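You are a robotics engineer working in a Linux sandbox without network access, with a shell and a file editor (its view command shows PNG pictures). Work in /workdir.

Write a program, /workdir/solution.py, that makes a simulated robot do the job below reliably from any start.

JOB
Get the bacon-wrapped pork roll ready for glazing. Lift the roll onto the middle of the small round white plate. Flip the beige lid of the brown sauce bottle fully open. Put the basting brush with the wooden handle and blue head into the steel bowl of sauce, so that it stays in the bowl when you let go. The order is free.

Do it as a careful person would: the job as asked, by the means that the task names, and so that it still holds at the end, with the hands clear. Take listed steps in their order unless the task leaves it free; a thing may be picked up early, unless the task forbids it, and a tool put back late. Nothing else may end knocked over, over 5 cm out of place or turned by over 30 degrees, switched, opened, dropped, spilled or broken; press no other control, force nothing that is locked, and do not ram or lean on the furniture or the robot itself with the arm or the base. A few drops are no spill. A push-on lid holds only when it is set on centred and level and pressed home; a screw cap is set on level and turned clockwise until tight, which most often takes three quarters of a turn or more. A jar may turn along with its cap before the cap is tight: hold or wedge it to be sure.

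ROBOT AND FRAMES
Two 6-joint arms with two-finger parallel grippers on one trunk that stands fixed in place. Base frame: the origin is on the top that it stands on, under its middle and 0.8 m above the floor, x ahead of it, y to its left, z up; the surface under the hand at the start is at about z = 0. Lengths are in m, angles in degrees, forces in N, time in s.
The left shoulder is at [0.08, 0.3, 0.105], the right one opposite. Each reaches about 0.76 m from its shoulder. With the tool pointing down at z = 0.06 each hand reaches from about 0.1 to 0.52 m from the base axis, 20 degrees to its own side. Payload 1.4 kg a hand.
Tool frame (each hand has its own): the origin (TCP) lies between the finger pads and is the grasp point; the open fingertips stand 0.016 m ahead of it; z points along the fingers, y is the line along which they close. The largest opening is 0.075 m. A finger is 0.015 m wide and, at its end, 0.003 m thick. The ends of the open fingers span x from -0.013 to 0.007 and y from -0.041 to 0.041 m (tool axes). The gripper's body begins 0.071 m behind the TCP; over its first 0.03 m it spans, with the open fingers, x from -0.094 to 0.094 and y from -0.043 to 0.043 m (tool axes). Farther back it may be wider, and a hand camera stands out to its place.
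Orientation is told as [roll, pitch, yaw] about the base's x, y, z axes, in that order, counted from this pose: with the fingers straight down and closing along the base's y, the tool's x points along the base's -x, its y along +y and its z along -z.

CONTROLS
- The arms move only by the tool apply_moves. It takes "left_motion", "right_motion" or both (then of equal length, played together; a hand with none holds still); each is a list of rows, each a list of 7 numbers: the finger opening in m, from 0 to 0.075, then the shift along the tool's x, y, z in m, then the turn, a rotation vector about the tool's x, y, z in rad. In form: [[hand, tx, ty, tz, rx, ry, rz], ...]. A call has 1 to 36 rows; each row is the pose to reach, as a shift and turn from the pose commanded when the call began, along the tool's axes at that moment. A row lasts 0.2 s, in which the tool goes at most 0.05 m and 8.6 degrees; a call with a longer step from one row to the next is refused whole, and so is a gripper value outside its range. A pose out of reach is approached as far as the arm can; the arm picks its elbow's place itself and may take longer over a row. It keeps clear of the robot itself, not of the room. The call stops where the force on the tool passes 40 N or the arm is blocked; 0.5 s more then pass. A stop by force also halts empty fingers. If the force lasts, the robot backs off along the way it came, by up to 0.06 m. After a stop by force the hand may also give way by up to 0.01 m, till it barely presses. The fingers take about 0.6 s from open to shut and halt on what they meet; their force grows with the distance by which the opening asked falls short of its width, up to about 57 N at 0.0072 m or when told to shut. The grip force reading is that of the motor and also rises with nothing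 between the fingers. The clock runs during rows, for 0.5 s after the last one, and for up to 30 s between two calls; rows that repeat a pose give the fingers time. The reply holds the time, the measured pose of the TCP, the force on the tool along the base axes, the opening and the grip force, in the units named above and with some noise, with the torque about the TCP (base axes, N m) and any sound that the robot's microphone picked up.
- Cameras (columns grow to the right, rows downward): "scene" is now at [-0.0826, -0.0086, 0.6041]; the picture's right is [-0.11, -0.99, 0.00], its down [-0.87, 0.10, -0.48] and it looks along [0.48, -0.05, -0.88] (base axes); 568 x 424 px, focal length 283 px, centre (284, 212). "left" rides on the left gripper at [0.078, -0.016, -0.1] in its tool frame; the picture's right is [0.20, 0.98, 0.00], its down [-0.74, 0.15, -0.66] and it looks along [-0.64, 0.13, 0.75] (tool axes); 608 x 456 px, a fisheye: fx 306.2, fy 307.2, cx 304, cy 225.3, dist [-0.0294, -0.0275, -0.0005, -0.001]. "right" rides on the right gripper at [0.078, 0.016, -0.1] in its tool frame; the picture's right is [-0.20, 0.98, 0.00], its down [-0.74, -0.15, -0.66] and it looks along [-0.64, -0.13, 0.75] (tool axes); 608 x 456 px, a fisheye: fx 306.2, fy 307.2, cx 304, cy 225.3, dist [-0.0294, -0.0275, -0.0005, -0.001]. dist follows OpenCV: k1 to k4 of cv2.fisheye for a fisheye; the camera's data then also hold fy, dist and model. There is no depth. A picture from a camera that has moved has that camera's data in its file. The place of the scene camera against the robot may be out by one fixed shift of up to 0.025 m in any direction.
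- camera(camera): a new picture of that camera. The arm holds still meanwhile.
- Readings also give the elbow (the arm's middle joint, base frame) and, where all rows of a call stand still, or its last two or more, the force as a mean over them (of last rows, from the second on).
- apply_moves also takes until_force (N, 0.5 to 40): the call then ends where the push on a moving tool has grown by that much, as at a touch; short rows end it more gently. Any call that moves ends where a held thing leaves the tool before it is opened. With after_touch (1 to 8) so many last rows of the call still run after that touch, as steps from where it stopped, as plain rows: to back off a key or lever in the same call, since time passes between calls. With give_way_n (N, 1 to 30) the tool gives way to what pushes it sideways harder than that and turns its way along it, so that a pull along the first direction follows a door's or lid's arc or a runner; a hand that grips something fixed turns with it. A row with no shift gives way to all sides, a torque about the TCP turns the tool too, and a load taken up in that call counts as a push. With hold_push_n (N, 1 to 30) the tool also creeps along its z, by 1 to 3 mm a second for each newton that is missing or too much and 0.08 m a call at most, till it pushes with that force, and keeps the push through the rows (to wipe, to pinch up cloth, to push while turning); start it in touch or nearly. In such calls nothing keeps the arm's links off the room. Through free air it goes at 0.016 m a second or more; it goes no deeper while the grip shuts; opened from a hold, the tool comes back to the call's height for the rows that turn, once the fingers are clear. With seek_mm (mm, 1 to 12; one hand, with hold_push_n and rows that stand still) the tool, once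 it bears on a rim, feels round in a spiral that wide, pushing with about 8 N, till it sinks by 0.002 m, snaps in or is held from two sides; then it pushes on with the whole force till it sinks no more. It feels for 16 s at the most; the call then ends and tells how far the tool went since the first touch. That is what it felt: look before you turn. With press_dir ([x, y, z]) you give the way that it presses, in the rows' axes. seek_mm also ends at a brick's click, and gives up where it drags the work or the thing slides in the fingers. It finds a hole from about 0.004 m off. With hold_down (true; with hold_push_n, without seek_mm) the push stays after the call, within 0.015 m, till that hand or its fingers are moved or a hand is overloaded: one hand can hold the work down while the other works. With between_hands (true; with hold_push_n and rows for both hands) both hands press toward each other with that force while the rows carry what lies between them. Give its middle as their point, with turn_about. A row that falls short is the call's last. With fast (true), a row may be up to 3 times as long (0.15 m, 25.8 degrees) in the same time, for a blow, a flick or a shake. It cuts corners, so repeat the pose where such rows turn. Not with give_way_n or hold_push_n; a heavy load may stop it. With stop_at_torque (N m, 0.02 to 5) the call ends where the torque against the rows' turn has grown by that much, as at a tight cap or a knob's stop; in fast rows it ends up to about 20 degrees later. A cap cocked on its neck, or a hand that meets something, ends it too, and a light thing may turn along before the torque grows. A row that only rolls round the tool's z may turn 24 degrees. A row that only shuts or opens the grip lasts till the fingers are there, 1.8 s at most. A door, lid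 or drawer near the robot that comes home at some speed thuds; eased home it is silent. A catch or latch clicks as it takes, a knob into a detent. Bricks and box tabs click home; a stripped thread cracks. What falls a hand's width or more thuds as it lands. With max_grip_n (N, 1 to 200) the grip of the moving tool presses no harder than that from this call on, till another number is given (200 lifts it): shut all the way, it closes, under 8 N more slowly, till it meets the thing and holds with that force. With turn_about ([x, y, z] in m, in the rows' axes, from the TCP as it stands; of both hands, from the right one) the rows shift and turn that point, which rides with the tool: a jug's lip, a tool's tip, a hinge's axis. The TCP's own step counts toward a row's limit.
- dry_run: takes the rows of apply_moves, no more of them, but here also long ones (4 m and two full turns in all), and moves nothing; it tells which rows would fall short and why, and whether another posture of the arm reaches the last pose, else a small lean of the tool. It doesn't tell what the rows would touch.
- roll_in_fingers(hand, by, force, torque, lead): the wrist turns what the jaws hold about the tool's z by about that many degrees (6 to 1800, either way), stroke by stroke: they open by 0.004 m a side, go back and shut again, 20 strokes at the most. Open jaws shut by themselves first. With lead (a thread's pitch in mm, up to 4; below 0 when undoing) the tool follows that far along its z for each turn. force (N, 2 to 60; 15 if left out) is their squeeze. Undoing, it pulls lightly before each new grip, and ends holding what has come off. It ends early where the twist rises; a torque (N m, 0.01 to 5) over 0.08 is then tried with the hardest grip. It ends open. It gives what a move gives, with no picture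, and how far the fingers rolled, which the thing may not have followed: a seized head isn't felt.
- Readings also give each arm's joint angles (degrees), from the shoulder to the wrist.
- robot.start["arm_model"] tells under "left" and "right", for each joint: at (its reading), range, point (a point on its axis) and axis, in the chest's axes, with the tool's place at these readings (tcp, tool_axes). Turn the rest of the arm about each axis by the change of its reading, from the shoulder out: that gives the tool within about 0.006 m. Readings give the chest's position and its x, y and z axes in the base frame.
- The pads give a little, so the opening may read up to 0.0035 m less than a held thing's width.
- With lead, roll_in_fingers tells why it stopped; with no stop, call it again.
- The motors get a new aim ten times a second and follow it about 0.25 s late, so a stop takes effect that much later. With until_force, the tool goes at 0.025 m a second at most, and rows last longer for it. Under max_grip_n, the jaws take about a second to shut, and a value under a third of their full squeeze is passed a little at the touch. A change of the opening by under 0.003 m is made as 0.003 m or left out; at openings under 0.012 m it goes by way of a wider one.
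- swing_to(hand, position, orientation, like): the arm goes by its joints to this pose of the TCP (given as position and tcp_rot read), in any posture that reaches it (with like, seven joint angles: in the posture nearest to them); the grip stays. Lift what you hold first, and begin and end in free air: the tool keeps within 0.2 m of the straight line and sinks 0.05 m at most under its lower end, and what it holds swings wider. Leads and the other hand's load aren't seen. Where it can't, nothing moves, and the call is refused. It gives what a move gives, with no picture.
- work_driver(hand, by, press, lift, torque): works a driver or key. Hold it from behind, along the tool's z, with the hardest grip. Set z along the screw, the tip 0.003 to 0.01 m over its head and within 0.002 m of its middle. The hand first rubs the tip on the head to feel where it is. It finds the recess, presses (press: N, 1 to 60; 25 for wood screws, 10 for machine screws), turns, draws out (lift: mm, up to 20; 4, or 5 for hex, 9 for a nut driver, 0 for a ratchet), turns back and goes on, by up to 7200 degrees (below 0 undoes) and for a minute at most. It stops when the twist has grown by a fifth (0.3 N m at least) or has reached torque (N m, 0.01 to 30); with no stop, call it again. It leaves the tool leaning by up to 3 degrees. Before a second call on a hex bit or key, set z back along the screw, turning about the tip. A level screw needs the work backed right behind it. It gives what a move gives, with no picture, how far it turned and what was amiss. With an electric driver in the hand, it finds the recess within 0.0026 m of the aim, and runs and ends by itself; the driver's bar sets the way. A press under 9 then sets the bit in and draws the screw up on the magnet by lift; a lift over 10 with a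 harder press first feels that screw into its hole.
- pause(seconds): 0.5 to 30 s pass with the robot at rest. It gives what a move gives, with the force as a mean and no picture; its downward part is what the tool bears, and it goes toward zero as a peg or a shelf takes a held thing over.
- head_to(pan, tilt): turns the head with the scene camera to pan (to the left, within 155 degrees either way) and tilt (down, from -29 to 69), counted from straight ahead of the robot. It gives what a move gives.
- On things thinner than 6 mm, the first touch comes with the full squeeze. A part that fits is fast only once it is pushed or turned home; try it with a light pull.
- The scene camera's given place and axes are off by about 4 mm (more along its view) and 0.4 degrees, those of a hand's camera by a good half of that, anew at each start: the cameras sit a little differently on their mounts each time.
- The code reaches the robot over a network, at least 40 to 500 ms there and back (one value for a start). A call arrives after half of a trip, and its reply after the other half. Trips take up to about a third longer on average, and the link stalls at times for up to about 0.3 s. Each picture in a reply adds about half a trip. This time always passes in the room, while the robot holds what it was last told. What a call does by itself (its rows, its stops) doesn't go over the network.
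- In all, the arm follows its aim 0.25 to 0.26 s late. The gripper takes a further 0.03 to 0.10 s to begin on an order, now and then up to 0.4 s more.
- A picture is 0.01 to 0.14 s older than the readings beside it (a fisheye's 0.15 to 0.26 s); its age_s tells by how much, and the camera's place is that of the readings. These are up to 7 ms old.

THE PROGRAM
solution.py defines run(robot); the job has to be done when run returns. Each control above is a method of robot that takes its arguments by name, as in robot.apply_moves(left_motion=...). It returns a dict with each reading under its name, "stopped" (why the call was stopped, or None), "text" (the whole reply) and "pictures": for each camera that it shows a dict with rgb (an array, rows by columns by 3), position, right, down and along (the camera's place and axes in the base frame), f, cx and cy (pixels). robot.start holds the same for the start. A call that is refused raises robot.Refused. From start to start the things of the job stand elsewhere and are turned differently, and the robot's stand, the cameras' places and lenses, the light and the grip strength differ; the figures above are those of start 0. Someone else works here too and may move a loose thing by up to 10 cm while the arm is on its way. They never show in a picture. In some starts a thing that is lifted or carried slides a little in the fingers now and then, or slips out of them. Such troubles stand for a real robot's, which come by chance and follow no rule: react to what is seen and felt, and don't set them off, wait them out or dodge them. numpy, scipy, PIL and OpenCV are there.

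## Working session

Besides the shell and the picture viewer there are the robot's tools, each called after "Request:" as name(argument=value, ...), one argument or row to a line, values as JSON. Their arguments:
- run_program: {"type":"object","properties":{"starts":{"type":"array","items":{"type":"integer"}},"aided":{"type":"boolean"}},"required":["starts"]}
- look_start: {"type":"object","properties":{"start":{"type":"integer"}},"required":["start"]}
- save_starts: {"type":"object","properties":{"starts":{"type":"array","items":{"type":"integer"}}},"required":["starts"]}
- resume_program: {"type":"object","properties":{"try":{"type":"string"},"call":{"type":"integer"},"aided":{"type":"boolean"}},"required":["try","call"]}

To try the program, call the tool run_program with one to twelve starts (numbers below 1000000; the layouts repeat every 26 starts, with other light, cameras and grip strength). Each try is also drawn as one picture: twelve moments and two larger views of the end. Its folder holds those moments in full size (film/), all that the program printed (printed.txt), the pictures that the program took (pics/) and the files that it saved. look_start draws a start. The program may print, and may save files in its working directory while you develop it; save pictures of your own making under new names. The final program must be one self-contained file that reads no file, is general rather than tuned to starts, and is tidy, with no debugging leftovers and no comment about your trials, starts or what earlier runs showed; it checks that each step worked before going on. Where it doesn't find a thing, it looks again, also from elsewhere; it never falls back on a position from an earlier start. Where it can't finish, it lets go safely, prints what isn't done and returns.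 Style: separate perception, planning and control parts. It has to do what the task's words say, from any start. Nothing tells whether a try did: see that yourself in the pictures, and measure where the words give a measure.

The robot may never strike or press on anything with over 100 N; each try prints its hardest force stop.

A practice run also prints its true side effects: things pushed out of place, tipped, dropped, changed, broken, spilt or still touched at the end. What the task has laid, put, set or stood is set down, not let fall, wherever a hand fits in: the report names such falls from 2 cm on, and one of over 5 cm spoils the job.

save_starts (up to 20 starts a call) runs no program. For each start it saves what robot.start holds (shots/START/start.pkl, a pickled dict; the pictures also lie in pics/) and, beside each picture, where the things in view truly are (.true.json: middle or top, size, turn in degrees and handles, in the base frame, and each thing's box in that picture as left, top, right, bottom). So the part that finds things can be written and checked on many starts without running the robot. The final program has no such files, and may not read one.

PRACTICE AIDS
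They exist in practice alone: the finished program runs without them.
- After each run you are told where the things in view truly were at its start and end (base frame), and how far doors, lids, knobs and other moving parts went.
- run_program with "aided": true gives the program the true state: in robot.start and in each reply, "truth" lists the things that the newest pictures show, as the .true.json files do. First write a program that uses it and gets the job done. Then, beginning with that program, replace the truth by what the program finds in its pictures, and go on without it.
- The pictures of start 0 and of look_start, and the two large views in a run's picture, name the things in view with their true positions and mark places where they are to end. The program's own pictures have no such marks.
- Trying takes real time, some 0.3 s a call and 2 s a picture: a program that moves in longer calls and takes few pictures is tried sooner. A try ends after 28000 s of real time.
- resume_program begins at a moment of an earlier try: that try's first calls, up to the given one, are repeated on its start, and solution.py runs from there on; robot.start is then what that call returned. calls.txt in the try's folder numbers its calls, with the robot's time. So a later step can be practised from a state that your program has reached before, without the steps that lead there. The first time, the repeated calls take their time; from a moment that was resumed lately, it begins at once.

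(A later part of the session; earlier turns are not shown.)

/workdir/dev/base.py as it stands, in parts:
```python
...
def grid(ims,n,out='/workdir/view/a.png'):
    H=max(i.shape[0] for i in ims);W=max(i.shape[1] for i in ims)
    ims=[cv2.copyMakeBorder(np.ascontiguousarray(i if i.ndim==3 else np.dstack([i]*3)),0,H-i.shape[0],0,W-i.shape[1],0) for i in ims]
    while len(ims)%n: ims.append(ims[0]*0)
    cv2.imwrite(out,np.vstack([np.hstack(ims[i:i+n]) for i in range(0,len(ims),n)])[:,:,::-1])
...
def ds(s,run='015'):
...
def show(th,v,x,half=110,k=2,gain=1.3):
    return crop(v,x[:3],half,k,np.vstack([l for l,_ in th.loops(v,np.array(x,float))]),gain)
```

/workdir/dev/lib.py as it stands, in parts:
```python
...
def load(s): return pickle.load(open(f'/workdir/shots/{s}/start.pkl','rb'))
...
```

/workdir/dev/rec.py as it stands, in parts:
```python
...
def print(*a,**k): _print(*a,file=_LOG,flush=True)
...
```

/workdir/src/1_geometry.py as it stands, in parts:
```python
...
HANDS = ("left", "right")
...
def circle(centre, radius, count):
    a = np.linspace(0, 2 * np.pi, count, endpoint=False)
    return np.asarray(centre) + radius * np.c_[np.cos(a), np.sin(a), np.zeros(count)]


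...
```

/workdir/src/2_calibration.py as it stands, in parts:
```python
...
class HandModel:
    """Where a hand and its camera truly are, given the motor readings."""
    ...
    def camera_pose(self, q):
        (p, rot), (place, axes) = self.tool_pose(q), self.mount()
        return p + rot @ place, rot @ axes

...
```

```bash
cd /workdir && cat src/4_control.py src/5_planning.py dev/rec.py dev/base.py mk.sh
```

```text
# ---------------------------------------------------------------------------
# Control: moves in true poses, gripping, pictures
# ---------------------------------------------------------------------------

MAX_ROWS = 36
BRISK = (0.036, 7.5)
GENTLE = (0.015, 4.0)
SLOW = (0.005, 2.0)
JOINT_STIFFNESS = np.array([200.0, 250.0, 250.0, 22.0, 15.0, 20.0])


class Rig:
    """The robot with its newest readings."""

    def __init__(self, robot):
        self.robot = robot
        self.reply = robot.start
        self.models = {hand: HandModel(robot.start, hand) for hand in HANDS}
        self.arms = {hand: Arm(self, hand) for hand in HANDS}

    def call(self, control, **arguments):
        try:
            reply = getattr(self.robot, control)(**arguments)
        except self.robot.Refused as refusal:
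            raise Trouble(f"{control} was refused: {refusal}") from refusal
        self.reply = {**self.reply, **reply}
        return reply

    def picture(self, camera):
        return self.call("camera", camera=camera)["pictures"][camera]


class Arm:
    """One arm. Its poses are true ones: the calibrated offsets are taken out here."""

    def __init__(self, rig, hand):
        self.rig = rig
        self.hand = hand
        self.model = rig.models[hand]
        self.chain = self.model.chain
        self.base = self.chain.points[0]
        self.aim = self.model.motor_angles(rig.reply)
        self.grip = min(FULL_OPENING, self.opening)
        self.grip_limit = 200

    @property
    def angles(self):
        return self.model.motor_angles(self.rig.reply)

    @property
    def pose(self):
        return self.model.tool_pose(self.angles)

    @property
    def target(self):
        """The pose last commanded."""
        return self.model.tool_pose(self.aim)

    @property
    def opening(self):
        return self.rig.reply[self.hand + "_gripper_width"]

    @property
    def force(self):
        return np.array(self.rig.reply[self.hand + "_contact_force"])

    def azimuth(self, point):
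        return heading(np.asarray(point) - self.base)

    def solve(self, pose, near=None, slack=1.5):
        """Motor angles for a true pose; None where the joints do not allow it."""
        q = self.chain.inverse(pose, (self.aim if near is None else near) + self.model.offsets)
        if q is None or self.chain.slack(q - self.model.offsets) < slack:
            return None
        return q - self.model.offsets

    def solve_all(self, poses, near=None, slack=1.5):
        path = []
        for pose in poses:
            near = self.solve(pose, near, slack)
            if near is None:
                return None
            path.append(near)
        return path

    def joint_path(self, start, end, pace=BRISK):
        """Motor angles from `start` to `end`, so close together that `pace` is kept."""
        for count in range(1, 200):
            path = [start + (end - start) * k / count for k in range(count + 1)]
            poses = [self.chain.forward(q) for q in path]
            if all(np.linalg.norm(a[0] - b[0]) < pace[0] and angle_between(a[1], b[1]) < pace[1]
                   for a, b in zip(poses, poses[1:])):
                break
        return path[1:]

    def play(self, path, grip=None, rest=0, **options):
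        """Runs motor angles as rows. Returns why the robot stopped early, or None."""
        if grip is not None:
            self.grip = float(np.clip(grip, 0, FULL_OPENING))
        path = list(path) + [path[-1]] * rest
        for begin in range(0, len(path), MAX_ROWS):
            part = path[begin:begin + MAX_ROWS]
            origin, axes = self.chain.forward(self.aim)
            rows = [[self.grip, *(axes.T @ (p - origin)).tolist(),
                     *cv2.Rodrigues(axes.T @ rot)[0].ravel().tolist()]
                    for p, rot in map(self.chain.forward, part)]
            reply = self.rig.call("apply_moves", **{self.hand + "_motion": rows}, **options)
            self.aim = part[-1]
            if reply["stopped"]:
                self.aim = self.angles
                return reply["stopped"]
        return None

    def follow(self, poses, **options):
        path = self.solve_all(poses, slack=0.0)
        if path is None:
            raise Trouble(f"the {self.hand} arm cannot reach along its path")
        return self.play(path, **options)

    def line(self, position, rot=None, pace=GENTLE, **options):
        start = self.target
        end = np.asarray(position, float), start[1] if rot is None else rot
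        return self.follow(straight(start, end, *pace), **options)

    def shift(self, by, **options):
        return self.line(self.target[0] + by, **options)

    def loaded(self, q, force, point):
        """The aim at which the soft joints, held at `q`, exert `force` at `point`."""
        _, _, points, axes = self.chain.links(q + self.model.offsets)
        torques = np.cross(axes, point - points) @ force
        return q + np.degrees(torques / JOINT_STIFFNESS)

    def resync(self):
        """In free air the arm rests at its aim; a wide gap means the aim was lost track of."""
        (p, rot), (q, other) = self.pose, self.target
        if np.linalg.norm(p - q) > 0.006 or angle_between(rot, other) > 2:
            self.aim = self.angles

    def set_grip(self, opening, force=200, rest=1):
        return self.play([self.aim], grip=opening, rest=rest, max_grip_n=force)

    def look(self):
        picture = self.rig.picture(self.hand)
        view = View(picture, self.model.camera_pose(self.angles))
        view.usable &= ~self.model.gripper_mask(self.opening)
        return view


# ---------------------------------------------------------------------------
# Planning: the arms as spheres, the things as upright cylinders
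# ---------------------------------------------------------------------------

def finger_points(opening):
    points = [[x, side * (opening / 2 + y), z] for z, back, front, thick in FINGER_SECTIONS
              for x in np.linspace(back, front, 2 + int((front - back) / 0.018))
              for y in (0, thick) for side in (-1, 1)]
    return np.array(points)


def beads(start, end, radius, count):
    return np.c_[np.linspace(start, end, count), np.full(count, radius)]


def hand_spheres(camera):
    """Palm, motor and camera in the tool frame, as rows of x, y, z, radius."""
    palm = [[x, y, -0.074, 0.012] for x in np.linspace(-0.085, -0.003, 6)
            for y in np.linspace(-0.036, 0.036, 5)]
    behind = np.asarray(camera) + [0.008, 0, -0.01]
    return np.vstack([palm, beads([-0.042, 0, -0.1], [-0.042, 0, -0.2], 0.031, 5),
                      beads([0, behind[1], -0.122], behind, 0.007, 5), [[*behind, 0.019]]])


class Body:
    """One arm's shape in one posture."""

    def __init__(self, arm, q, opening):
        p, rot, points, axes = arm.chain.links(q + arm.model.offsets)
        rigid = hand_spheres(arm.model.told_mount[0])
        fingers = finger_points(opening)
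        self.fingers = np.c_[p + fingers @ rot.T, np.zeros(len(fingers))]
        self.hand = np.c_[p + rigid[:, :3] @ rot.T, rigid[:, 3]]
        outward = unit(points[4] - points[5] - axes[5] * (axes[5] @ (points[4] - points[5])))
        self.upper = np.vstack([beads(at_height(points[0], 0.03), points[1], 0.05, 3),
                                beads(points[1], points[2], 0.042, 7)])
        self.fore = np.vstack([beads(points[2], points[3], 0.045, 7),
                               beads(points[4], points[4] + 0.03 * outward, 0.042, 2)])

    def spheres(self):
        return np.vstack([self.fingers, self.hand, self.fore, self.upper])


def gap(a, b):
    return float((cdist(a[:, :3], b[:, :3]) - a[:, 3:] - b[:, 3]).min())


def cylinder_gap(spheres, centre, radius, top):
    out = np.hypot(spheres[:, 0] - centre[0], spheres[:, 1] - centre[1]) - radius
    above = spheres[:, 2] - top
    distance = np.hypot(np.maximum(out, 0), np.maximum(above, 0)) + np.minimum(np.maximum(out, above), 0)
    return float((distance - spheres[:, 3]).min())


# ---- dev only
import pickle, os, json
np.set_printoptions(precision=4,suppress=True,linewidth=170)
_LOG=open('log.txt','w') if 'runs' in os.getcwd() or not os.path.exists('src') else open('/dev/null','w')
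_print=print
def print(*a,**k): _print(*a,file=_LOG,flush=True)
_play=Arm.play; DATA=[]
def _p(self,path,grip=None,rest=0,**o):
    why=_play(self,path,grip,rest,**o); r=self.rig.reply
    if VERB[0]: print(f"{self.hand[0]} t{r['clock']} aim",self.target[0].round(4),'err',((self.pose[0]-self.target[0])*1000).round(1),'F',self.force,'w',self.opening,r[self.hand+'_finger_force'],why or '',*[l for l in r['text'].split('\n') if 'sound' in l or 'hear' in l])
    DATA.append((self.hand,self.aim,self.angles,self.force,np.array(r[self.hand+'_wrist_torque']),self.model.offsets)); pickle.dump(DATA,open('data.pk','wb'))
    return why
Arm.play=_p; VERB=[True]
_look=Arm.look; _n=[0]
def _l(self):
    v=_look(self); _n[0]+=1
    pickle.dump(dict(rgb=v.rgb,usable=v.usable,pic={k:x for k,x in self.rig.reply['pictures'][self.hand].items() if k!='rgb'},pose=(v.position,v.rot),tool=self.pose,hand=self.hand,q=self.angles,truth=self.rig.reply.get('truth'),t=self.rig.reply['clock']),open(f'v{_n[0]:03d}.pkl','wb'))
    return v
Arm.look=_l
def truth(rig,name,key=None):
    for t in rig.reply.get('truth') or []:
        if t['name']==name and (key is None or key in t): return t
def swing(arm,p,R,**o):
    q=arm.solve((np.array(p,float),R))
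    if q is None: print('UNREACH',arm.hand,p); return
    return arm.play(arm.joint_path(arm.aim,q),**o)
SURVEY=[((.36,.30,.25),0,66,0),((.40,.25,.22),-25,70,35),((.30,.22,.30),-15,55,-35),((.27,.16,.31),-45,50,10),((.36,.12,.30),-45,58,-25),((.25,.27,.26),-10,58,40),((.25,.33,.22),-20,72,-10)]
def calibrate(rig):
    C=Calibration(rig.models); VERB[0]=False
    for h,s in (('left',1),('right',-1)):
        a=rig.arms[h]
        for p,az,dip,sp in SURVEY:
            swing(a,np.array(p)*[1,s,1],pointing(az*s,dip,sp*s),rest=1); v=a.look(); C.add(h,a.angles,v)
    print('cal',C.solve(),len(C.pairs),*[np.r_[m.errors[:6],m.errors[6:9]*1000].round(1) for m in rig.models.values()]); VERB[0]=True
    pickle.dump({h:m.errors for h,m in rig.models.items()},open('cal.pk','wb'))
def quick_cal(rig):
    fn='/workdir/cal/%s_%s.pk'%tuple(rig.robot.start['head pan, tilt'])
    if os.path.exists(fn):
        for h,e in pickle.load(open(fn,'rb')).items(): rig.models[h].errors=e
    else:
        calibrate(rig)
        try: pickle.dump({h:m.errors for h,m in rig.models.items()},open(fn,'wb'))
        except Exception as e: print(e)
    for h,s in (('left',1),('right',-1)): swing(rig.arms[h],[.33,.3*s,.24],pointing(0,55))
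def lid(rig):
    t=truth(rig,'sauce flip lid'); b=truth(rig,'barbecue sauce bottle')
    print('   lid',t and (t['now'],t['pivot'],t['axis']),b and (b['centre'],b['tilt']))
import pickle,glob,sys,os,time,json
for f in sorted(glob.glob('/workdir/src/[123]_*.py')): exec(open(f).read())
np.set_printoptions(precision=4,suppress=True,linewidth=170)
load=lambda s:pickle.load(open(f'/workdir/shots/{s}/start.pkl','rb'))
def lv(run,n):
    d=pickle.load(open(f'/workdir/runs/{run}/v{n:03d}.pkl','rb')); v=View({**d['pic'],'rgb':d['rgb']},d['pose']); v.usable=d['usable']; v.d=d; return v
def grid(ims,n,out='/workdir/view/a.png'):
    H=max(i.shape[0] for i in ims);W=max(i.shape[1] for i in ims)
    ims=[cv2.copyMakeBorder(np.ascontiguousarray(i if i.ndim==3 else np.dstack([i]*3)),0,H-i.shape[0],0,W-i.shape[1],0) for i in ims]
    while len(ims)%n: ims.append(ims[0]*0)
    cv2.imwrite(out,np.vstack([np.hstack(ims[i:i+n]) for i in range(0,len(ims),n)])[:,:,::-1])
def crop(v,P,half=60,k=3,pts=(),gain=1.0,flip=False):
    u=np.round(v.pixels(P)).astype(int); im=cv2.copyMakeBorder(v.rgb,400,400,400,400,0)[u[1]+400-half:u[1]+400+half,u[0]+400-half:u[0]+400+half]
    im=np.clip(cv2.resize(im,None,fx=k,fy=k,interpolation=cv2.INTER_CUBIC)*float(gain),0,255).astype(np.uint8)
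    if len(pts):
        for x in v.pixels(np.array(pts)): cv2.circle(im,tuple(np.round((x-u+half+.5)*k-.5).astype(int).tolist()),1,(0,255,0),-1)
    return np.ascontiguousarray(im[::-1,::-1]) if flip else im
for f in sorted(glob.glob('/workdir/src/[45]_*.py')): exec(open(f).read())
class Fake:
    def __init__(s,n): s.start=load(n)
def ds(s,run='015'):
    r=f'{run}_start{s}'; n=len(glob.glob(f'/workdir/runs/{r}/v*.pkl'))
    V=[lv(r,k) for k in range(1,n+1)]; S=View(pickle.load(open(f'/workdir/runs/{r}/scene.pk','rb'))[0]); S.d=dict(hand='scene')
    o=np.array([0,[0,-.1,-.05][s%3],0])
    T=dict(roll=o+[.438,.284,.043],plate=o+[.38,-.02,.006],cap=o+[.24,.1,.194],brush=o+[.251,-.171,.022],bowl=o+[.44,-.185,.053])
    for h,vs in (('left',V[:7]),('right',V[7:14]),('scene',[S])):
        g=table_colour(vs)
        for v in V+[S]:
            if v.d['hand']==h: v.grey=g
    return V,S,T
ALL=(3,4,5,6,7,8,9,10,11,12); FULL=(3,5,6,8,9,12)
def show(th,v,x,half=110,k=2,gain=1.3):
    return crop(v,x[:3],half,k,np.vstack([l for l,_ in th.loops(v,np.array(x,float))]),gain)
#!/bin/sh
cd /workdir; cat "$@" > solution.py; python3 -m py_compile solution.py && echo built
```

```bash
cd /workdir && cat dev/e10.py dev/e7.py dev/e8.py dev/e9.py dev/e5.py; ls runs; cat shots/0/*true.json 2>/dev/null | head -c 6000; ls shots/0 pics | head -30
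```

```text
def run(robot):
    rig=Rig(robot); L,R=rig.arms['left'],rig.arms['right']
    T0={t['name']:t for t in robot.start['truth']}
    pickle.dump(robot.start,open('start.pk','wb'))
    calibrate(rig); VERB[0]=False
    pickle.dump({h:m.errors for h,m in rig.models.items()},open('/workdir/cal/%s_%s.pk'%tuple(robot.start['head pan, tilt']),'wb'))
    park=lambda a:swing(a,[.27,.32*(1 if a is L else -1),.26],pointing(0,55),rest=1)
    park(L); park(R)
    pickle.dump((rig.picture('scene'),rig.reply.get('truth')),open('scene.pk','wb'))
    d=np.array([-.008,0,0])
    def see(a,c,rot,back):
        if a.solve((c+d-rot[:,2]*back,rot)) is None: print('no',c,back)
        swing(a,c+d-rot[:,2]*back,rot,rest=1); a.look()
    c=np.array(T0['bacon-wrapped pork roll']['centre'])
    see(L,c,pointing(5,62),.13); see(L,c,pointing(-40,62),.12); see(L,c,pointing(-81,63),.07)
    c=np.array(T0['side plate']['top']); see(L,c,pointing(-55,63),.11)
    swing(L,[.36,.2+c[1]/2,.22],pointing(-30,55)); park(L)
    c=np.array(T0['sauce flip lid']['centre']); see(L,c,pointing(-45,45),.11);see(L,c+[0,0,.02],pointing(-68,35),.07)
    rot=pointing(-80,5); L.line(at_height(c+d,.125)-rot[:,2]*.055,rot,rest=1); L.look()
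    L.line(c+d+[0,0,.02]-pointing(-68,35)[:,2]*.07,pointing(-68,35)); park(L)
    c=np.array(T0['pastry brush']['centre']); see(R,c,pointing(R.azimuth(c)-25,70),.15); see(R,c,pointing(R.azimuth(c)+20,72),.14)
    c=np.array(T0['pastry brush']['handles'][0]); see(R,c,pointing(88,85),.08)
    c=np.array(T0['steel sauce bowl']['centre']); see(R,c,pointing(10,65),.13); see(R,c,pointing(60,80),.10)
    swing(R,[.33,-.3,.24],pointing(0,55))
    c=np.array(T0['sauce flip lid']['centre']); see(R,c,pointing(50,35),.11); park(R)
def tp(rig,name,*keys):
    t=truth(rig,name); print('   ',t and {k:t[k] for k in t if k not in('name','box','size')}); return t
def run(robot):
    rig=Rig(robot); quick_cal(rig); L,R=rig.arms['left'],rig.arms['right']
    dL=np.array([-.009,-.002,-.001]); dR=np.array([-.013,-.005,-.003])
    ROLL='bacon-wrapped pork roll'
    rot=pointing(-81,65); c=np.array([.438,.284,.045])+dL
    swing(L,c+[-.02,.03,.11],pointing(-50,60),rest=1); L.look()
    swing(L,c-rot[:,2]*.07,rot,rest=1); L.look(); t=tp(rig,ROLL); c=np.array(t['centre'])+dL+[0,0,.002]
    L.line(c-rot[:,2]*.06); L.line(c,rest=1); L.look()
    L.set_grip(0,6,5); L.look(); tp(rig,ROLL)
    L.shift([0,0,.05],rest=1); L.look(); tp(rig,ROLL)
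    p=np.array([.38,-.02,.006+.025])+dL
    L.line(at_height(p,.095),pointing(-60,65),rest=1); L.look(); tp(rig,ROLL)
    L.line(p+[0,0,.01],rest=1); L.look(); tp(rig,ROLL)
    for k in range(4): L.shift([0,0,-.005],rest=1); L.look(); tp(rig,ROLL)
    L.set_grip(.075,200,3); L.look(); L.shift(-L.target[1][:,2]*.08,rest=1); L.look(); tp(rig,ROLL)
    swing(L,[.33,.3,.24],pointing(0,55))
    # brush
    BR='pastry brush'
    t=dict(handles=[[.253,-.133,.015]],yaw=-92)
    for h in (.16,.08):
        g=np.array(t['handles'][0])+dR
        swing(R,at_height(g,h),pointing(t['yaw']+180,75 if h>.1 else 90),grip=.045,rest=1)
        R.look(); t=tp(rig,BR)
    g=np.array(t['handles'][0])+dR; rot=pointing(t['yaw']+180,90)
    R.line(at_height(g,.05),rot); R.line(at_height(g,.0145),rest=1)
    R.set_grip(0,25,3); R.look(); t=tp(rig,BR)
    R.shift([0,0,.08],rest=1); R.look(); t=tp(rig,BR)
    p,rot=R.pose; d=unit(np.array(t['centre'])-t['handles'][0]); d=turn(np.cross(level(t['yaw']),UP),t['tilt'])@level(t['yaw'])
    tip=np.array(t['centre'])+dR+d*.103; tipT=rot.T@(tip-p); print('tip in tool',tipT,d)
    bowl=np.array([.44,-.185,0])+dR
    AZ=70; rot=pointing(AZ,90-t['tilt']-30)
    at=lambda r,z:bowl-level(AZ)*r+[0,0,z]-rot@tipT
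    swing(R,at(.0,.09),rot,rest=1); R.look(); tp(rig,BR)
    for r,z in ((.02,.05),(.025,.03),(.025,.02),(.028,.015),(.03,.01),(.034,.008),(.038,.008)):
        R.line(at(r,z),rest=1); R.look(); tp(rig,BR); tp(rig,'steel sauce bowl')
    R.set_grip(.04,200,5); R.look(); tp(rig,BR)
    R.shift(-R.target[1][:,2]*.06,rest=3); R.look(); tp(rig,BR)
    swing(R,[.33,-.3,.24],pointing(0,55),rest=3); R.look(); tp(rig,BR)
def tp(rig,name,*keys):
    t=truth(rig,name); print('   ',t and {k:t[k] for k in t if k not in('name','box','size')}); return t
def capfit(arm,g,span=.02):
    p,s,vis=fit_cap(arm.look(),g,span); print('   cap',p,round(s,2),round(vis,2)); return p
def run(robot):
    B=np.array(truth(type('x',(),{'reply':robot.start}),'sauce flip lid')['centre'])*[1,1,0]+[.001,0,LID_TOP]
    rig=Rig(robot); quick_cal(rig); L,R=rig.arms['left'],rig.arms['right']; VERB[0]=False
    dR=np.array([-.015,-.005,-.003]); BR='pastry brush'
    t=dict(handles=[[.253,-.133,.015]],yaw=-92)
    for h in (.16,.08):
        g=np.array(t['handles'][0])+dR
        swing(R,at_height(g,h),pointing(t['yaw']+180,75 if h>.1 else 90),grip=.045,rest=1)
        R.look(); t=truth(rig,BR)
    g=np.array(t['handles'][0])+dR; rot=pointing(t['yaw']+180,90)
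    R.line(at_height(g,.05),rot); R.line(at_height(g,.0145),rest=1)
    R.set_grip(0,25,3); R.shift([0,0,.08],rest=1); R.look(); t=tp(rig,BR)
    bowl=np.array([.44,-.185,0])+dR
    def inhand():
        R.look(); t=truth(rig,BR); p,rot=R.pose; d=np.array(t['centre'])-t['handles'][0]; s=np.sign(d[2])
        d=turn(np.cross(level(t['yaw']),UP),t['tilt']*s)@level(t['yaw'])
        tip=np.array(t['centre'])+dR+d*.103; return rot.T@(tip-p),rot.T@d
    tipT,dT=inhand(); AZ=70
    rot=pointing(AZ,90+np.degrees(np.arctan2(dT[2],dT[0]))-31)
    at=lambda r,z:bowl-level(AZ)*r+[0,0,z]-rot@tipT
    swing(R,at(.0,.09),rot,rest=1)
    for r in (.026,.018,.010,.002):
        tipT,dT=inhand(); rot=pointing(AZ,90+np.degrees(np.arctan2(dT[2],dT[0]))-np.degrees(np.arctan2(.05,.06+r)))
        R.line(at(r,.02),rot); R.line(at(r,.011),rot,rest=1); R.look(); print(r); tp(rig,BR)
        R.set_grip(.03,200,8); R.look(); t=tp(rig,BR)
        if t['tilt']<20: break
        R.set_grip(0,25,3)
    R.set_grip(.04,200,2); R.shift(-R.target[1][:,2]*.06,rest=3); R.look(); tp(rig,BR)
    swing(R,[.33,-.3,.24],pointing(0,55),rest=3)
    rot=pointing(-80,5)
    swing(L,B+[0,0,.02]+level(-70)*-.07,pointing(-65,35),rest=1); c=capfit(L,B)
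    G=lambda c:c-[0,0,.069]+rot[:,2]*.003
    L.line(G(c)-rot[:,2]*.055,rot,rest=1)
    L.line(G(c),rest=1)
    L.set_grip(0,30,3); lid(rig); qL=L.angles; pL=L.pose[0]
    rot=max((pointing(70,2,sp) for sp in (90,-90)),key=lambda r:r[0,0])
    P=lambda c:c+[-.0255,.006,-.011]-rot@[.001,0,.016]
    swing(R,P(B)-rot[:,2]*.06+[0,0,.04],rot,grip=0.0,rest=1,max_grip_n=15); c=capfit(R,B)
    R.line(P(c)-rot[:,2]*.035,rest=1); c=capfit(R,c,.006)
    R.line(P(c),rest=1); lid(rig); VERB[0]=True
    q=R.solve((P(c)+[0,0,.003],rot)); tip=P(c)+rot@[.001,0,.016]
    L.play(L.joint_path(L.aim,L.loaded(qL,-UP*6,pL),GENTLE))
    for f in (3,5,6,7,8,9,10,12,14,17):
        R.play(R.joint_path(R.aim,R.loaded(q,np.array([1.5+.1*f,0,f]),tip),SLOW),rest=1); R.look(); lid(rig); print(f,'     L',((L.pose[0]-pL)*1000).round(1),'R',((R.pose[0]-P(c))*1000).round(1),angle_between(R.pose[1],rot).round(1))
        if truth(rig,'sauce flip lid')['now']>10: break
    L.play(L.joint_path(L.aim,qL,GENTLE))
    hinge=c+[.021,0,-.007]; T=lambda a,r:hinge+[-r*np.cos(np.radians(a)),.003,r*np.sin(np.radians(a))]-rot@[.001,0,.016]
    R.line(T(12,.056),rot); R.line(T(12,.044),rot,rest=1); R.look(); lid(rig)
    for a in (30,50,70,90,110,125,135,145,155,165):
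        R.line(T(a,.036),rot,pace=SLOW,rest=1); R.look(); print(a); lid(rig)
    R.line(T(110,.04),rot); R.line(T(90,.06),rot,rest=1); R.look(); lid(rig)
    R.shift(-rot[:,2]*.05,rest=1); R.look()
    L.set_grip(.075,200,2); L.shift(-L.target[1][:,2]*.055,rest=1); L.look(); lid(rig)
    R.line(P(c)-rot[:,2]*.04+[.03,0,0],rest=1); R.look()
    R.line(P(c)-rot[:,2]*.04+[.03,0,.02],pointing(90,10,-90) if pointing(90,10,-90)[0,0]>0 else pointing(90,10,90),rest=1); R.look()
def tp(rig,name,*keys):
    t=truth(rig,name); print('   ',t and {k:t[k] for k in t if k not in('name','box','size')}); return t
def capfit(arm,g,span=.02):
    p,s,vis=fit_cap(arm.look(),g,span); print('   cap',p,round(s,2),round(vis,2)); return p
def run(robot):
    B=np.array(truth(type('x',(),{'reply':robot.start}),'sauce flip lid')['centre'])*[1,1,0]+[.001,0,LID_TOP]
    rig=Rig(robot); quick_cal(rig); L,R=rig.arms['left'],rig.arms['right']; VERB[0]=False
    rot=pointing(-80,5)
    swing(L,B+[0,0,.02]+level(-70)*-.07,pointing(-65,35),rest=1); c=capfit(L,B)
    G=lambda c:c-[0,0,.069]+rot[:,2]*.003
    L.line(G(c)-rot[:,2]*.055,rot,rest=1)
    L.line(G(c),rest=1)
    L.set_grip(0,30,3); lid(rig); qL=L.angles; pL=L.pose[0]
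    rot=max((pointing(70,2,sp) for sp in (90,-90)),key=lambda r:r[0,0])
    P=lambda c:c+[-.0255,.006,-.011]-rot@[.001,0,.016]
    swing(R,P(B)-rot[:,2]*.06+[0,0,.04],rot,grip=0.0,rest=1,max_grip_n=15); c=capfit(R,B)
    R.line(P(c)-rot[:,2]*.035,rest=1); c=capfit(R,c,.006)
    R.line(P(c),rest=1); lid(rig); VERB[0]=True
    q=R.solve((P(c)+[0,0,.003],rot)); tip=P(c)+rot@[.001,0,.016]
    L.play(L.joint_path(L.aim,L.loaded(qL,-UP*6,pL),GENTLE))
    for f in (3,5,6,7,8,9,10,12,14,17):
        R.play(R.joint_path(R.aim,R.loaded(q,np.array([1.5+.1*f,0,f]),tip),SLOW),rest=1); R.look(); lid(rig); print(f,'     L',((L.pose[0]-pL)*1000).round(1),'R',((R.pose[0]-P(c))*1000).round(1),angle_between(R.pose[1],rot).round(1))
        if truth(rig,'sauce flip lid')['now']>10: break
    L.play(L.joint_path(L.aim,qL,GENTLE))
    hinge=c+[.021,0,-.007]; T=lambda a,r:hinge+[-r*np.cos(np.radians(a)),.003,r*np.sin(np.radians(a))]-rot@[.001,0,.016]
    R.line(T(12,.056),rot); R.line(T(12,.044),rot,rest=1); R.look(); lid(rig)
    for a in (30,50,70,90,110,125,135,145,155,165):
        R.line(T(a,.036),rot,pace=SLOW,rest=1); R.look(); print(a); lid(rig)
    R.line(T(110,.04),rot); R.line(T(90,.06),rot,rest=1); R.look(); lid(rig)
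    R.shift(-rot[:,2]*.05,rest=1); R.look()
    L.set_grip(.075,200,2); L.shift(-L.target[1][:,2]*.055,rest=1); L.look(); lid(rig)
    R.line(P(c)-rot[:,2]*.04+[.03,0,0],rest=1); R.look()
    R.line(P(c)-rot[:,2]*.04+[.03,0,.02],pointing(90,10,-90) if pointing(90,10,-90)[0,0]>0 else pointing(90,10,90),rest=1); R.look()
def capfit(arm,g,span=.02):
    p,s,vis=fit_cap(arm.look(),g,span); print('   cap',p,round(s,2),round(vis,2)); return p
def run(robot):
    B=np.array(truth(type('x',(),{'reply':robot.start}),'sauce flip lid')['centre'])*[1,1,0]+[.001,0,LID_TOP]
    rig=Rig(robot); quick_cal(rig); L,R=rig.arms['left'],rig.arms['right']
    rot=pointing(-80,5)
    swing(L,B+[0,0,.02]+level(-70)*-.07,pointing(-65,35),rest=1); c=capfit(L,B)
    G=lambda c:c-[0,0,.069]+rot[:,2]*.003
    L.line(G(c)-rot[:,2]*.055,rot,rest=1)
    L.line(G(c),rest=1)
    L.set_grip(0,30,3); lid(rig); qL=L.angles; pL=L.pose[0]
    rot=max((pointing(70,2,sp) for sp in (90,-90)),key=lambda r:r[0,0])
    P=lambda c:c+[-.0255,.006,-.011]-rot@[.001,0,.016]
    swing(R,P(B)-rot[:,2]*.06+[0,0,.04],rot,grip=0.0,rest=1,max_grip_n=15); c=capfit(R,B)
    R.line(P(c)-rot[:,2]*.035,rest=1); c=capfit(R,c,.006)
    R.line(P(c),rest=1); capfit(R,c,.004); lid(rig)
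    q=R.solve((P(c)+[0,0,.003],rot)); tip=P(c)+rot@[.001,0,.016]
    for f in (2,4,6,8,10,12,14,17,20):
        L.play(L.joint_path(L.aim,L.loaded(qL,-UP*f*.8,pL),GENTLE))
        R.play(R.joint_path(R.aim,R.loaded(q,np.array([1.5+.1*f,0,f]),tip),SLOW),rest=2); R.look(); lid(rig); print(f,'     L',((L.pose[0]-pL)*1000).round(1),'R',((R.pose[0]-P(c))*1000).round(1),angle_between(R.pose[1],rot).round(1))
        if truth(rig,'sauce flip lid')['now']>10: break
    L.play(L.joint_path(L.aim,qL,GENTLE)); R.look(); lid(rig)
003_start0
004_start0
004_start1
004_start2
005_start0
006_start0
007_start0
008_start0
009_start0
010_start0
011_start0
012_start0
013_start0
014_start0
015_start10
015_start11
015_start12
015_start3
015_start4
015_start5
015_start6
015_start7
015_start8
015_start9
pics:

shots/0:
pics
start.pkl
```

View /workdir/start0/pics/000_scene.png

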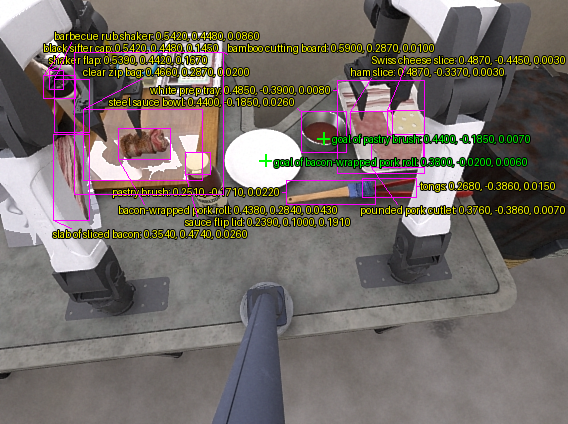

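```bash
cd /workdir && ls shots/0/pics; python3 - <<'E'
import json,glob
d=json.load(open(glob.glob('shots/0/pics/*scene*.true.json')[0]))
for t in (d if isinstance(d,list) else d.get('things',d)): print({k:v for k,v in t.items() if k!='box'})
print()
for s in range(26):
    out={}
    for f in glob.glob(f'shots/{s}/pics/*.true.json'):
        d=json.load(open(f))
        for t in (d if isinstance(d,list) else d.get('things',d)):
            if t['name'] in('bacon-wrapped pork roll','pastry brush','barbecue sauce bottle','steel sauce bowl'): out[t['name'][:6]]=(t.get('centre'),t.get('yaw'))
    if s<7 or s>23: print(s,out)
E
```

```text
000_left.json
000_left.png
000_left.true.json
000_right.json
000_right.png
000_right.true.json
000_scene.json
000_scene.png
000_scene.true.json
{'name': 'bacon-wrapped pork roll', 'centre': [0.438, 0.284, 0.043], 'corners': [[0.469, 0.234, 0.046], [0.456, 0.331, 0.045], [0.404, 0.325, 0.044], [0.425, 0.235, 0.037]], 'top_z': 0.069}
{'name': 'side plate', 'top': [0.38, -0.02, 0.006], 'size': [0.117, 0.117], 'yaw': -90.0}
{'name': 'sauce flip lid', 'centre': [0.239, 0.1, 0.191], 'handles': [[0.215, 0.1, 0.191]], 'moves': 'turns', 'axis': [0.0, 1.0, 0.0], 'pivot': [0.261, 0.1, 0.187], 'now': -0.0, 'shut_open': [0.0, 150.0]}
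{'name': 'pastry brush', 'centre': [0.251, -0.171, 0.022], 'size': [0.206, 0.036, 0.011], 'yaw': -92.0, 'tilt': 11, 'foot_top_z': [-0.002, 0.045], 'handles': [[0.253, -0.133, 0.015]]}
{'name': 'steel sauce bowl', 'centre': [0.44, -0.185, 0.026], 'size': [0.12, 0.117, 0.053], 'yaw': -90.0, 'tilt': 0, 'foot_top_z': [0.0, 0.053]}
{'name': 'clear zip bag', 'centre': [0.466, 0.287, 0.02], 'corners': [[0.604, 0.411, 0.02], [0.355, 0.435, 0.02], [0.329, 0.163, 0.02], [0.578, 0.139, 0.02]], 'top_z': 0.021, 'own_corners': [[0.355, 0.435, 0.02], [0.329, 0.163, 0.02], [0.578, 0.139, 0.02], [0.604, 0.411, 0.02]], 'lies_open': 1.0}
{'name': 'pounded pork cutlet', 'centre': [0.376, -0.386, 0.007], 'corners': [[0.403, -0.463, 0.007], [0.413, -0.328, 0.006], [0.331, -0.334, 0.007], [0.342, -0.447, 0.007]], 'top_z': 0.012}
{'name': 'ham slice', 'centre': [0.487, -0.337, 0.003], 'corners': [[0.537, -0.387, 0.003], [0.537, -0.287, 0.003], [0.437, -0.287, 0.003], [0.437, -0.387, 0.003]], 'top_z': 0.003, 'own_corners': [[0.437, -0.287, 0.003], [0.437, -0.387, 0.003], [0.537, -0.387, 0.003], [0.537, -0.287, 0.003]], 'lies_open': 1.0}
{'name': 'white prep tray', 'centre': [0.485, -0.39, 0.008], 'size': [0.243, 0.353, 0.016], 'yaw': -90.0, 'tilt': 0, 'foot_top_z': [0.0, 0.016]}
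{'name': 'tongs', 'centre': [0.268, -0.386, 0.015], 'size': [0.269, 0.045, 0.03], 'yaw': -90.0, 'tilt': 0, 'foot_top_z': [0.0, 0.03], 'handles': [[0.253, -0.354, 0.015]]}
{'name': 'slab of sliced bacon', 'centre': [0.354, 0.474, 0.026], 'corners': [[0.492, 0.482, 0.027], [0.467, 0.538, 0.028], [0.228, 0.484, 0.003], [0.246, 0.409, 0.015]], 'top_z': 0.045}
{'name': 'shaker flap', 'centre': [0.539, 0.442, 0.167], 'handles': [[0.537, 0.436, 0.182]], 'moves': 'turns', 'axis': [-0.95, 0.31, 0.0], 'pivot': [0.542, 0.448, 0.157], 'now': 62.0, 'shut_open': [0.0, 130.0]}
{'name': 'black sifter cap', 'centre': [0.542, 0.448, 0.145], 'size': [0.055, 0.055, 0.022], 'yaw': -90.0, 'tilt': 0, 'foot_top_z': [0.134, 0.156]}
{'name': 'barbecue rub shaker', 'centre': [0.542, 0.448, 0.086], 'size': [0.054, 0.054, 0.131], 'yaw': -90.0, 'tilt': 0, 'foot_top_z': [0.02, 0.151]}
{'name': 'Swiss cheese slice', 'centre': [0.487, -0.445, 0.003], 'corners': [[0.532, -0.49, 0.003], [0.532, -0.4, 0.003], [0.442, -0.4, 0.003], [0.442, -0.49, 0.003]], 'top_z': 0.003, 'own_corners': [[0.442, -0.4, 0.003], [0.442, -0.49, 0.003], [0.532, -0.49, 0.003], [0.532, -0.4, 0.003]], 'lies_open': 1.0}
{'name': 'bamboo cutting board', 'centre': [0.59, 0.287, 0.01], 'size': [0.386, 0.538, 0.02], 'yaw': -92.0, 'tilt': 0, 'foot_top_z': [0.0, 0.02]}

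0 {'bacon-': ([0.438, 0.284, 0.043], None), 'pastry': ([0.251, -0.171, 0.022], -92.0), 'steel ': ([0.44, -0.185, 0.026], -90.0)}
1 {'bacon-': ([0.438, 0.184, 0.043], None), 'pastry': ([0.251, -0.271, 0.022], -92.0), 'steel ': ([0.44, -0.285, 0.026], -90.0)}
2 {'bacon-': ([0.438, 0.234, 0.043], None), 'pastry': ([0.251, -0.221, 0.022], -92.0), 'steel ': ([0.44, -0.235, 0.026], -90.0)}
3 {'bacon-': ([0.438, 0.284, 0.043], None), 'pastry': ([0.251, -0.171, 0.022], -92.0), 'steel ': ([0.44, -0.185, 0.026], -90.0)}
4 {'bacon-': ([0.438, 0.184, 0.043], None), 'pastry': ([0.251, -0.271, 0.022], -92.0), 'steel ': ([0.44, -0.285, 0.026], -90.0)}
5 {'bacon-': ([0.438, 0.234, 0.043], None), 'pastry': ([0.251, -0.221, 0.022], -92.0), 'steel ': ([0.44, -0.235, 0.026], -90.0)}
6 {'bacon-': ([0.438, 0.284, 0.043], None), 'pastry': ([0.251, -0.171, 0.022], -92.0), 'steel ': ([0.44, -0.185, 0.026], -90.0)}
24 {'bacon-': ([0.438, 0.284, 0.043], None), 'pastry': ([0.251, -0.171, 0.022], -92.0), 'steel ': ([0.44, -0.185, 0.026], -90.0)}
25 {'bacon-': ([0.438, 0.184, 0.043], None), 'pastry': ([0.251, -0.271, 0.022], -92.0), 'steel ': ([0.44, -0.285, 0.026], -90.0)}
```

```bash
cd /workdir && cat > dev/t1.py <<'E'
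exec(open('/workdir/dev/base.py').read())
class P2(Plate):
    spread=(.02,.02,.01,.02)
    def loops(s,v,x): return [(circle(x[:3],x[3],72),WHITE)]
class B2(Bowl):
    spread=(.02,.02,.01,.01)
    def loops(s,v,x): return [(circle(x[:3],x[3],72),None)]
ims=[]
for s in FULL:
    V,S,T=ds(s)
    for vs in (V[:7]+[V[17]],V[7:14]+V[24:26]):
        x,sup=P2().fit(vs,[*(T['plate'][:2]-[.008,0]),.02,.1]); x,sup=P2().fit(vs,x)
        y,su2=B2().fit(vs,[*(T['bowl'][:2]-[.008,0]),.053,.059]); y,su2=B2().fit(vs,y)
        print(s,x-[*T['plate'][:2],0,0],round(sup,2),y-[*T['bowl'][:2],0,0],round(su2,2))
    if s in(3,5):
        x,sup=P2().fit([V[17]],[*(T['plate'][:2]-[.008,0]),.02,.1],(.02,.02,.01,.0001))
        ims+=[show(P2(),V[17],x,200,1),show(P2(),V[4],x,200,1),show(B2(),V[24],y,200,1)]
grid(ims,3)
E
python3 dev/t1.py
```

```text
3 [-0.0138  0.0164  0.0351  0.0899] 0.28 [-0.0096  0.0185  0.0607  0.0513] 0.5
3 [-0.0011  0.0039  0.0172  0.1004] 0.64 [-0.0024  0.0013  0.0527  0.0578] 0.83
5 [-0.0281  0.0366  0.0529  0.0746] 0.31 [-0.0105  0.0019  0.0501  0.0564] 0.53
5 [0.0025 0.0149 0.0121 0.1034] 0.35 [-0.0017  0.0044  0.0518  0.0593] 0.57
6 [-0.0042 -0.0012  0.025   0.1003] 0.51 [-0.0231  0.0356  0.0719  0.0474] 0.56
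6 [-0.0016  0.0039  0.0196  0.1027] 0.7 [-0.0002  0.0011  0.0548  0.0573] 0.83
8 [-0.0116 -0.0008  0.0196  0.0998] 0.29 [ 0.0005 -0.0057  0.0502  0.0612] 0.58
8 [-0.0112 -0.0213  0.0348  0.092 ] 0.37 [-0.0095  0.0013  0.0485  0.058 ] 0.7
9 [ 0.0115 -0.023  -0.0002  0.1143] 0.32 [ 0.0123 -0.0234  0.0451  0.0622] 0.49
9 [ 0.0062  0.0303 -0.0086  0.1127] 0.4 [ 0.001  -0.0019  0.05    0.0574] 0.58
12 [ 0.0167 -0.0328  0.0042  0.1135] 0.18 [-0.0182  0.0071  0.0614  0.0574] 0.48
12 [ 0.0216  0.0425 -0.0016  0.1127] 0.58 [ 0.0077 -0.0009  0.05    0.058 ] 0.47
```

View /workdir/view/a.png

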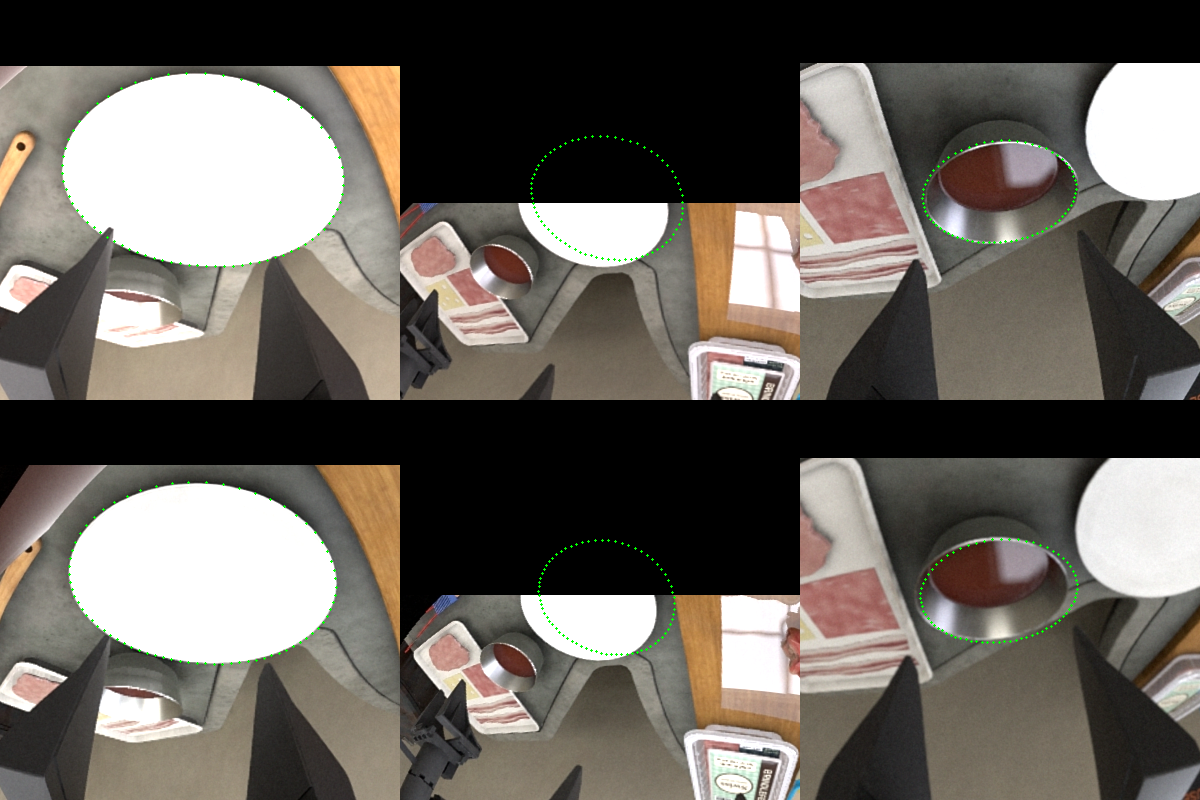

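```bash
cd /workdir && python3 - <<'E'
s=open('dev/base.py').read()
s=s.replace("    o=np.array([0,[0,-.1,-.05][s%3],0])","""    st=pickle.load(open(f'/workdir/runs/{r}/start.pk','rb')); M={h:HandModel(st,h) for h in HANDS}
    for h,e in pickle.load(open(f'/workdir/runs/{r}/cal.pk','rb')).items(): M[h].errors=e
    for v in V: v.position,v.rot=M[v.d['hand']].camera_pose(v.d['q']); v.model=M[v.d['hand']]
    o=np.array([0,[0,-.1,-.05][s%3],0])""")
open('dev/base.py','w').write(s)
E
python3 dev/t1.py
```

```text
3 [-0.0021  0.0033  0.0191  0.1007] 0.71 [-0.0011  0.0033  0.0539  0.059 ] 0.81
3 [0.0002 0.0028 0.0181 0.1003] 0.99 [0.002  0.0034 0.051  0.0581] 0.93
5 [0.0023 0.0042 0.0153 0.1   ] 0.69 [0.0022 0.0073 0.0502 0.0578] 0.8
5 [ 0.0005 -0.0022  0.0154  0.1004] 0.98 [ 0.001  -0.0009  0.0482  0.0579] 0.9
6 [-0.0061 -0.0047  0.0204  0.1038] 0.65 [-0.0068 -0.0001  0.0585  0.0584] 0.77
6 [0.0003 0.0017 0.0205 0.1007] 0.99 [0.0007 0.0018 0.054  0.0576] 0.87
8 [-0.0116 -0.0012  0.0192  0.1006] 0.83 [-0.0096  0.0012  0.054   0.0586] 0.87
8 [-0.0102  0.0019  0.0174  0.1005] 0.87 [-0.0088  0.0015  0.0478  0.0581] 0.87
9 [-0.007  -0.0046  0.0186  0.1012] 0.65 [-0.0064 -0.0045  0.053   0.0587] 0.86
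9 [ 0.0034 -0.0013  0.0163  0.1003] 0.99 [ 0.0015 -0.0019  0.0489  0.0578] 0.93
12 [-0.0005 -0.0144  0.0202  0.1015] 0.6 [-0.0055 -0.0113  0.0567  0.0579] 0.78
12 [ 0.0025 -0.0057  0.0158  0.101 ] 0.94 [-0.0013 -0.0084  0.0502  0.0582] 0.9
```

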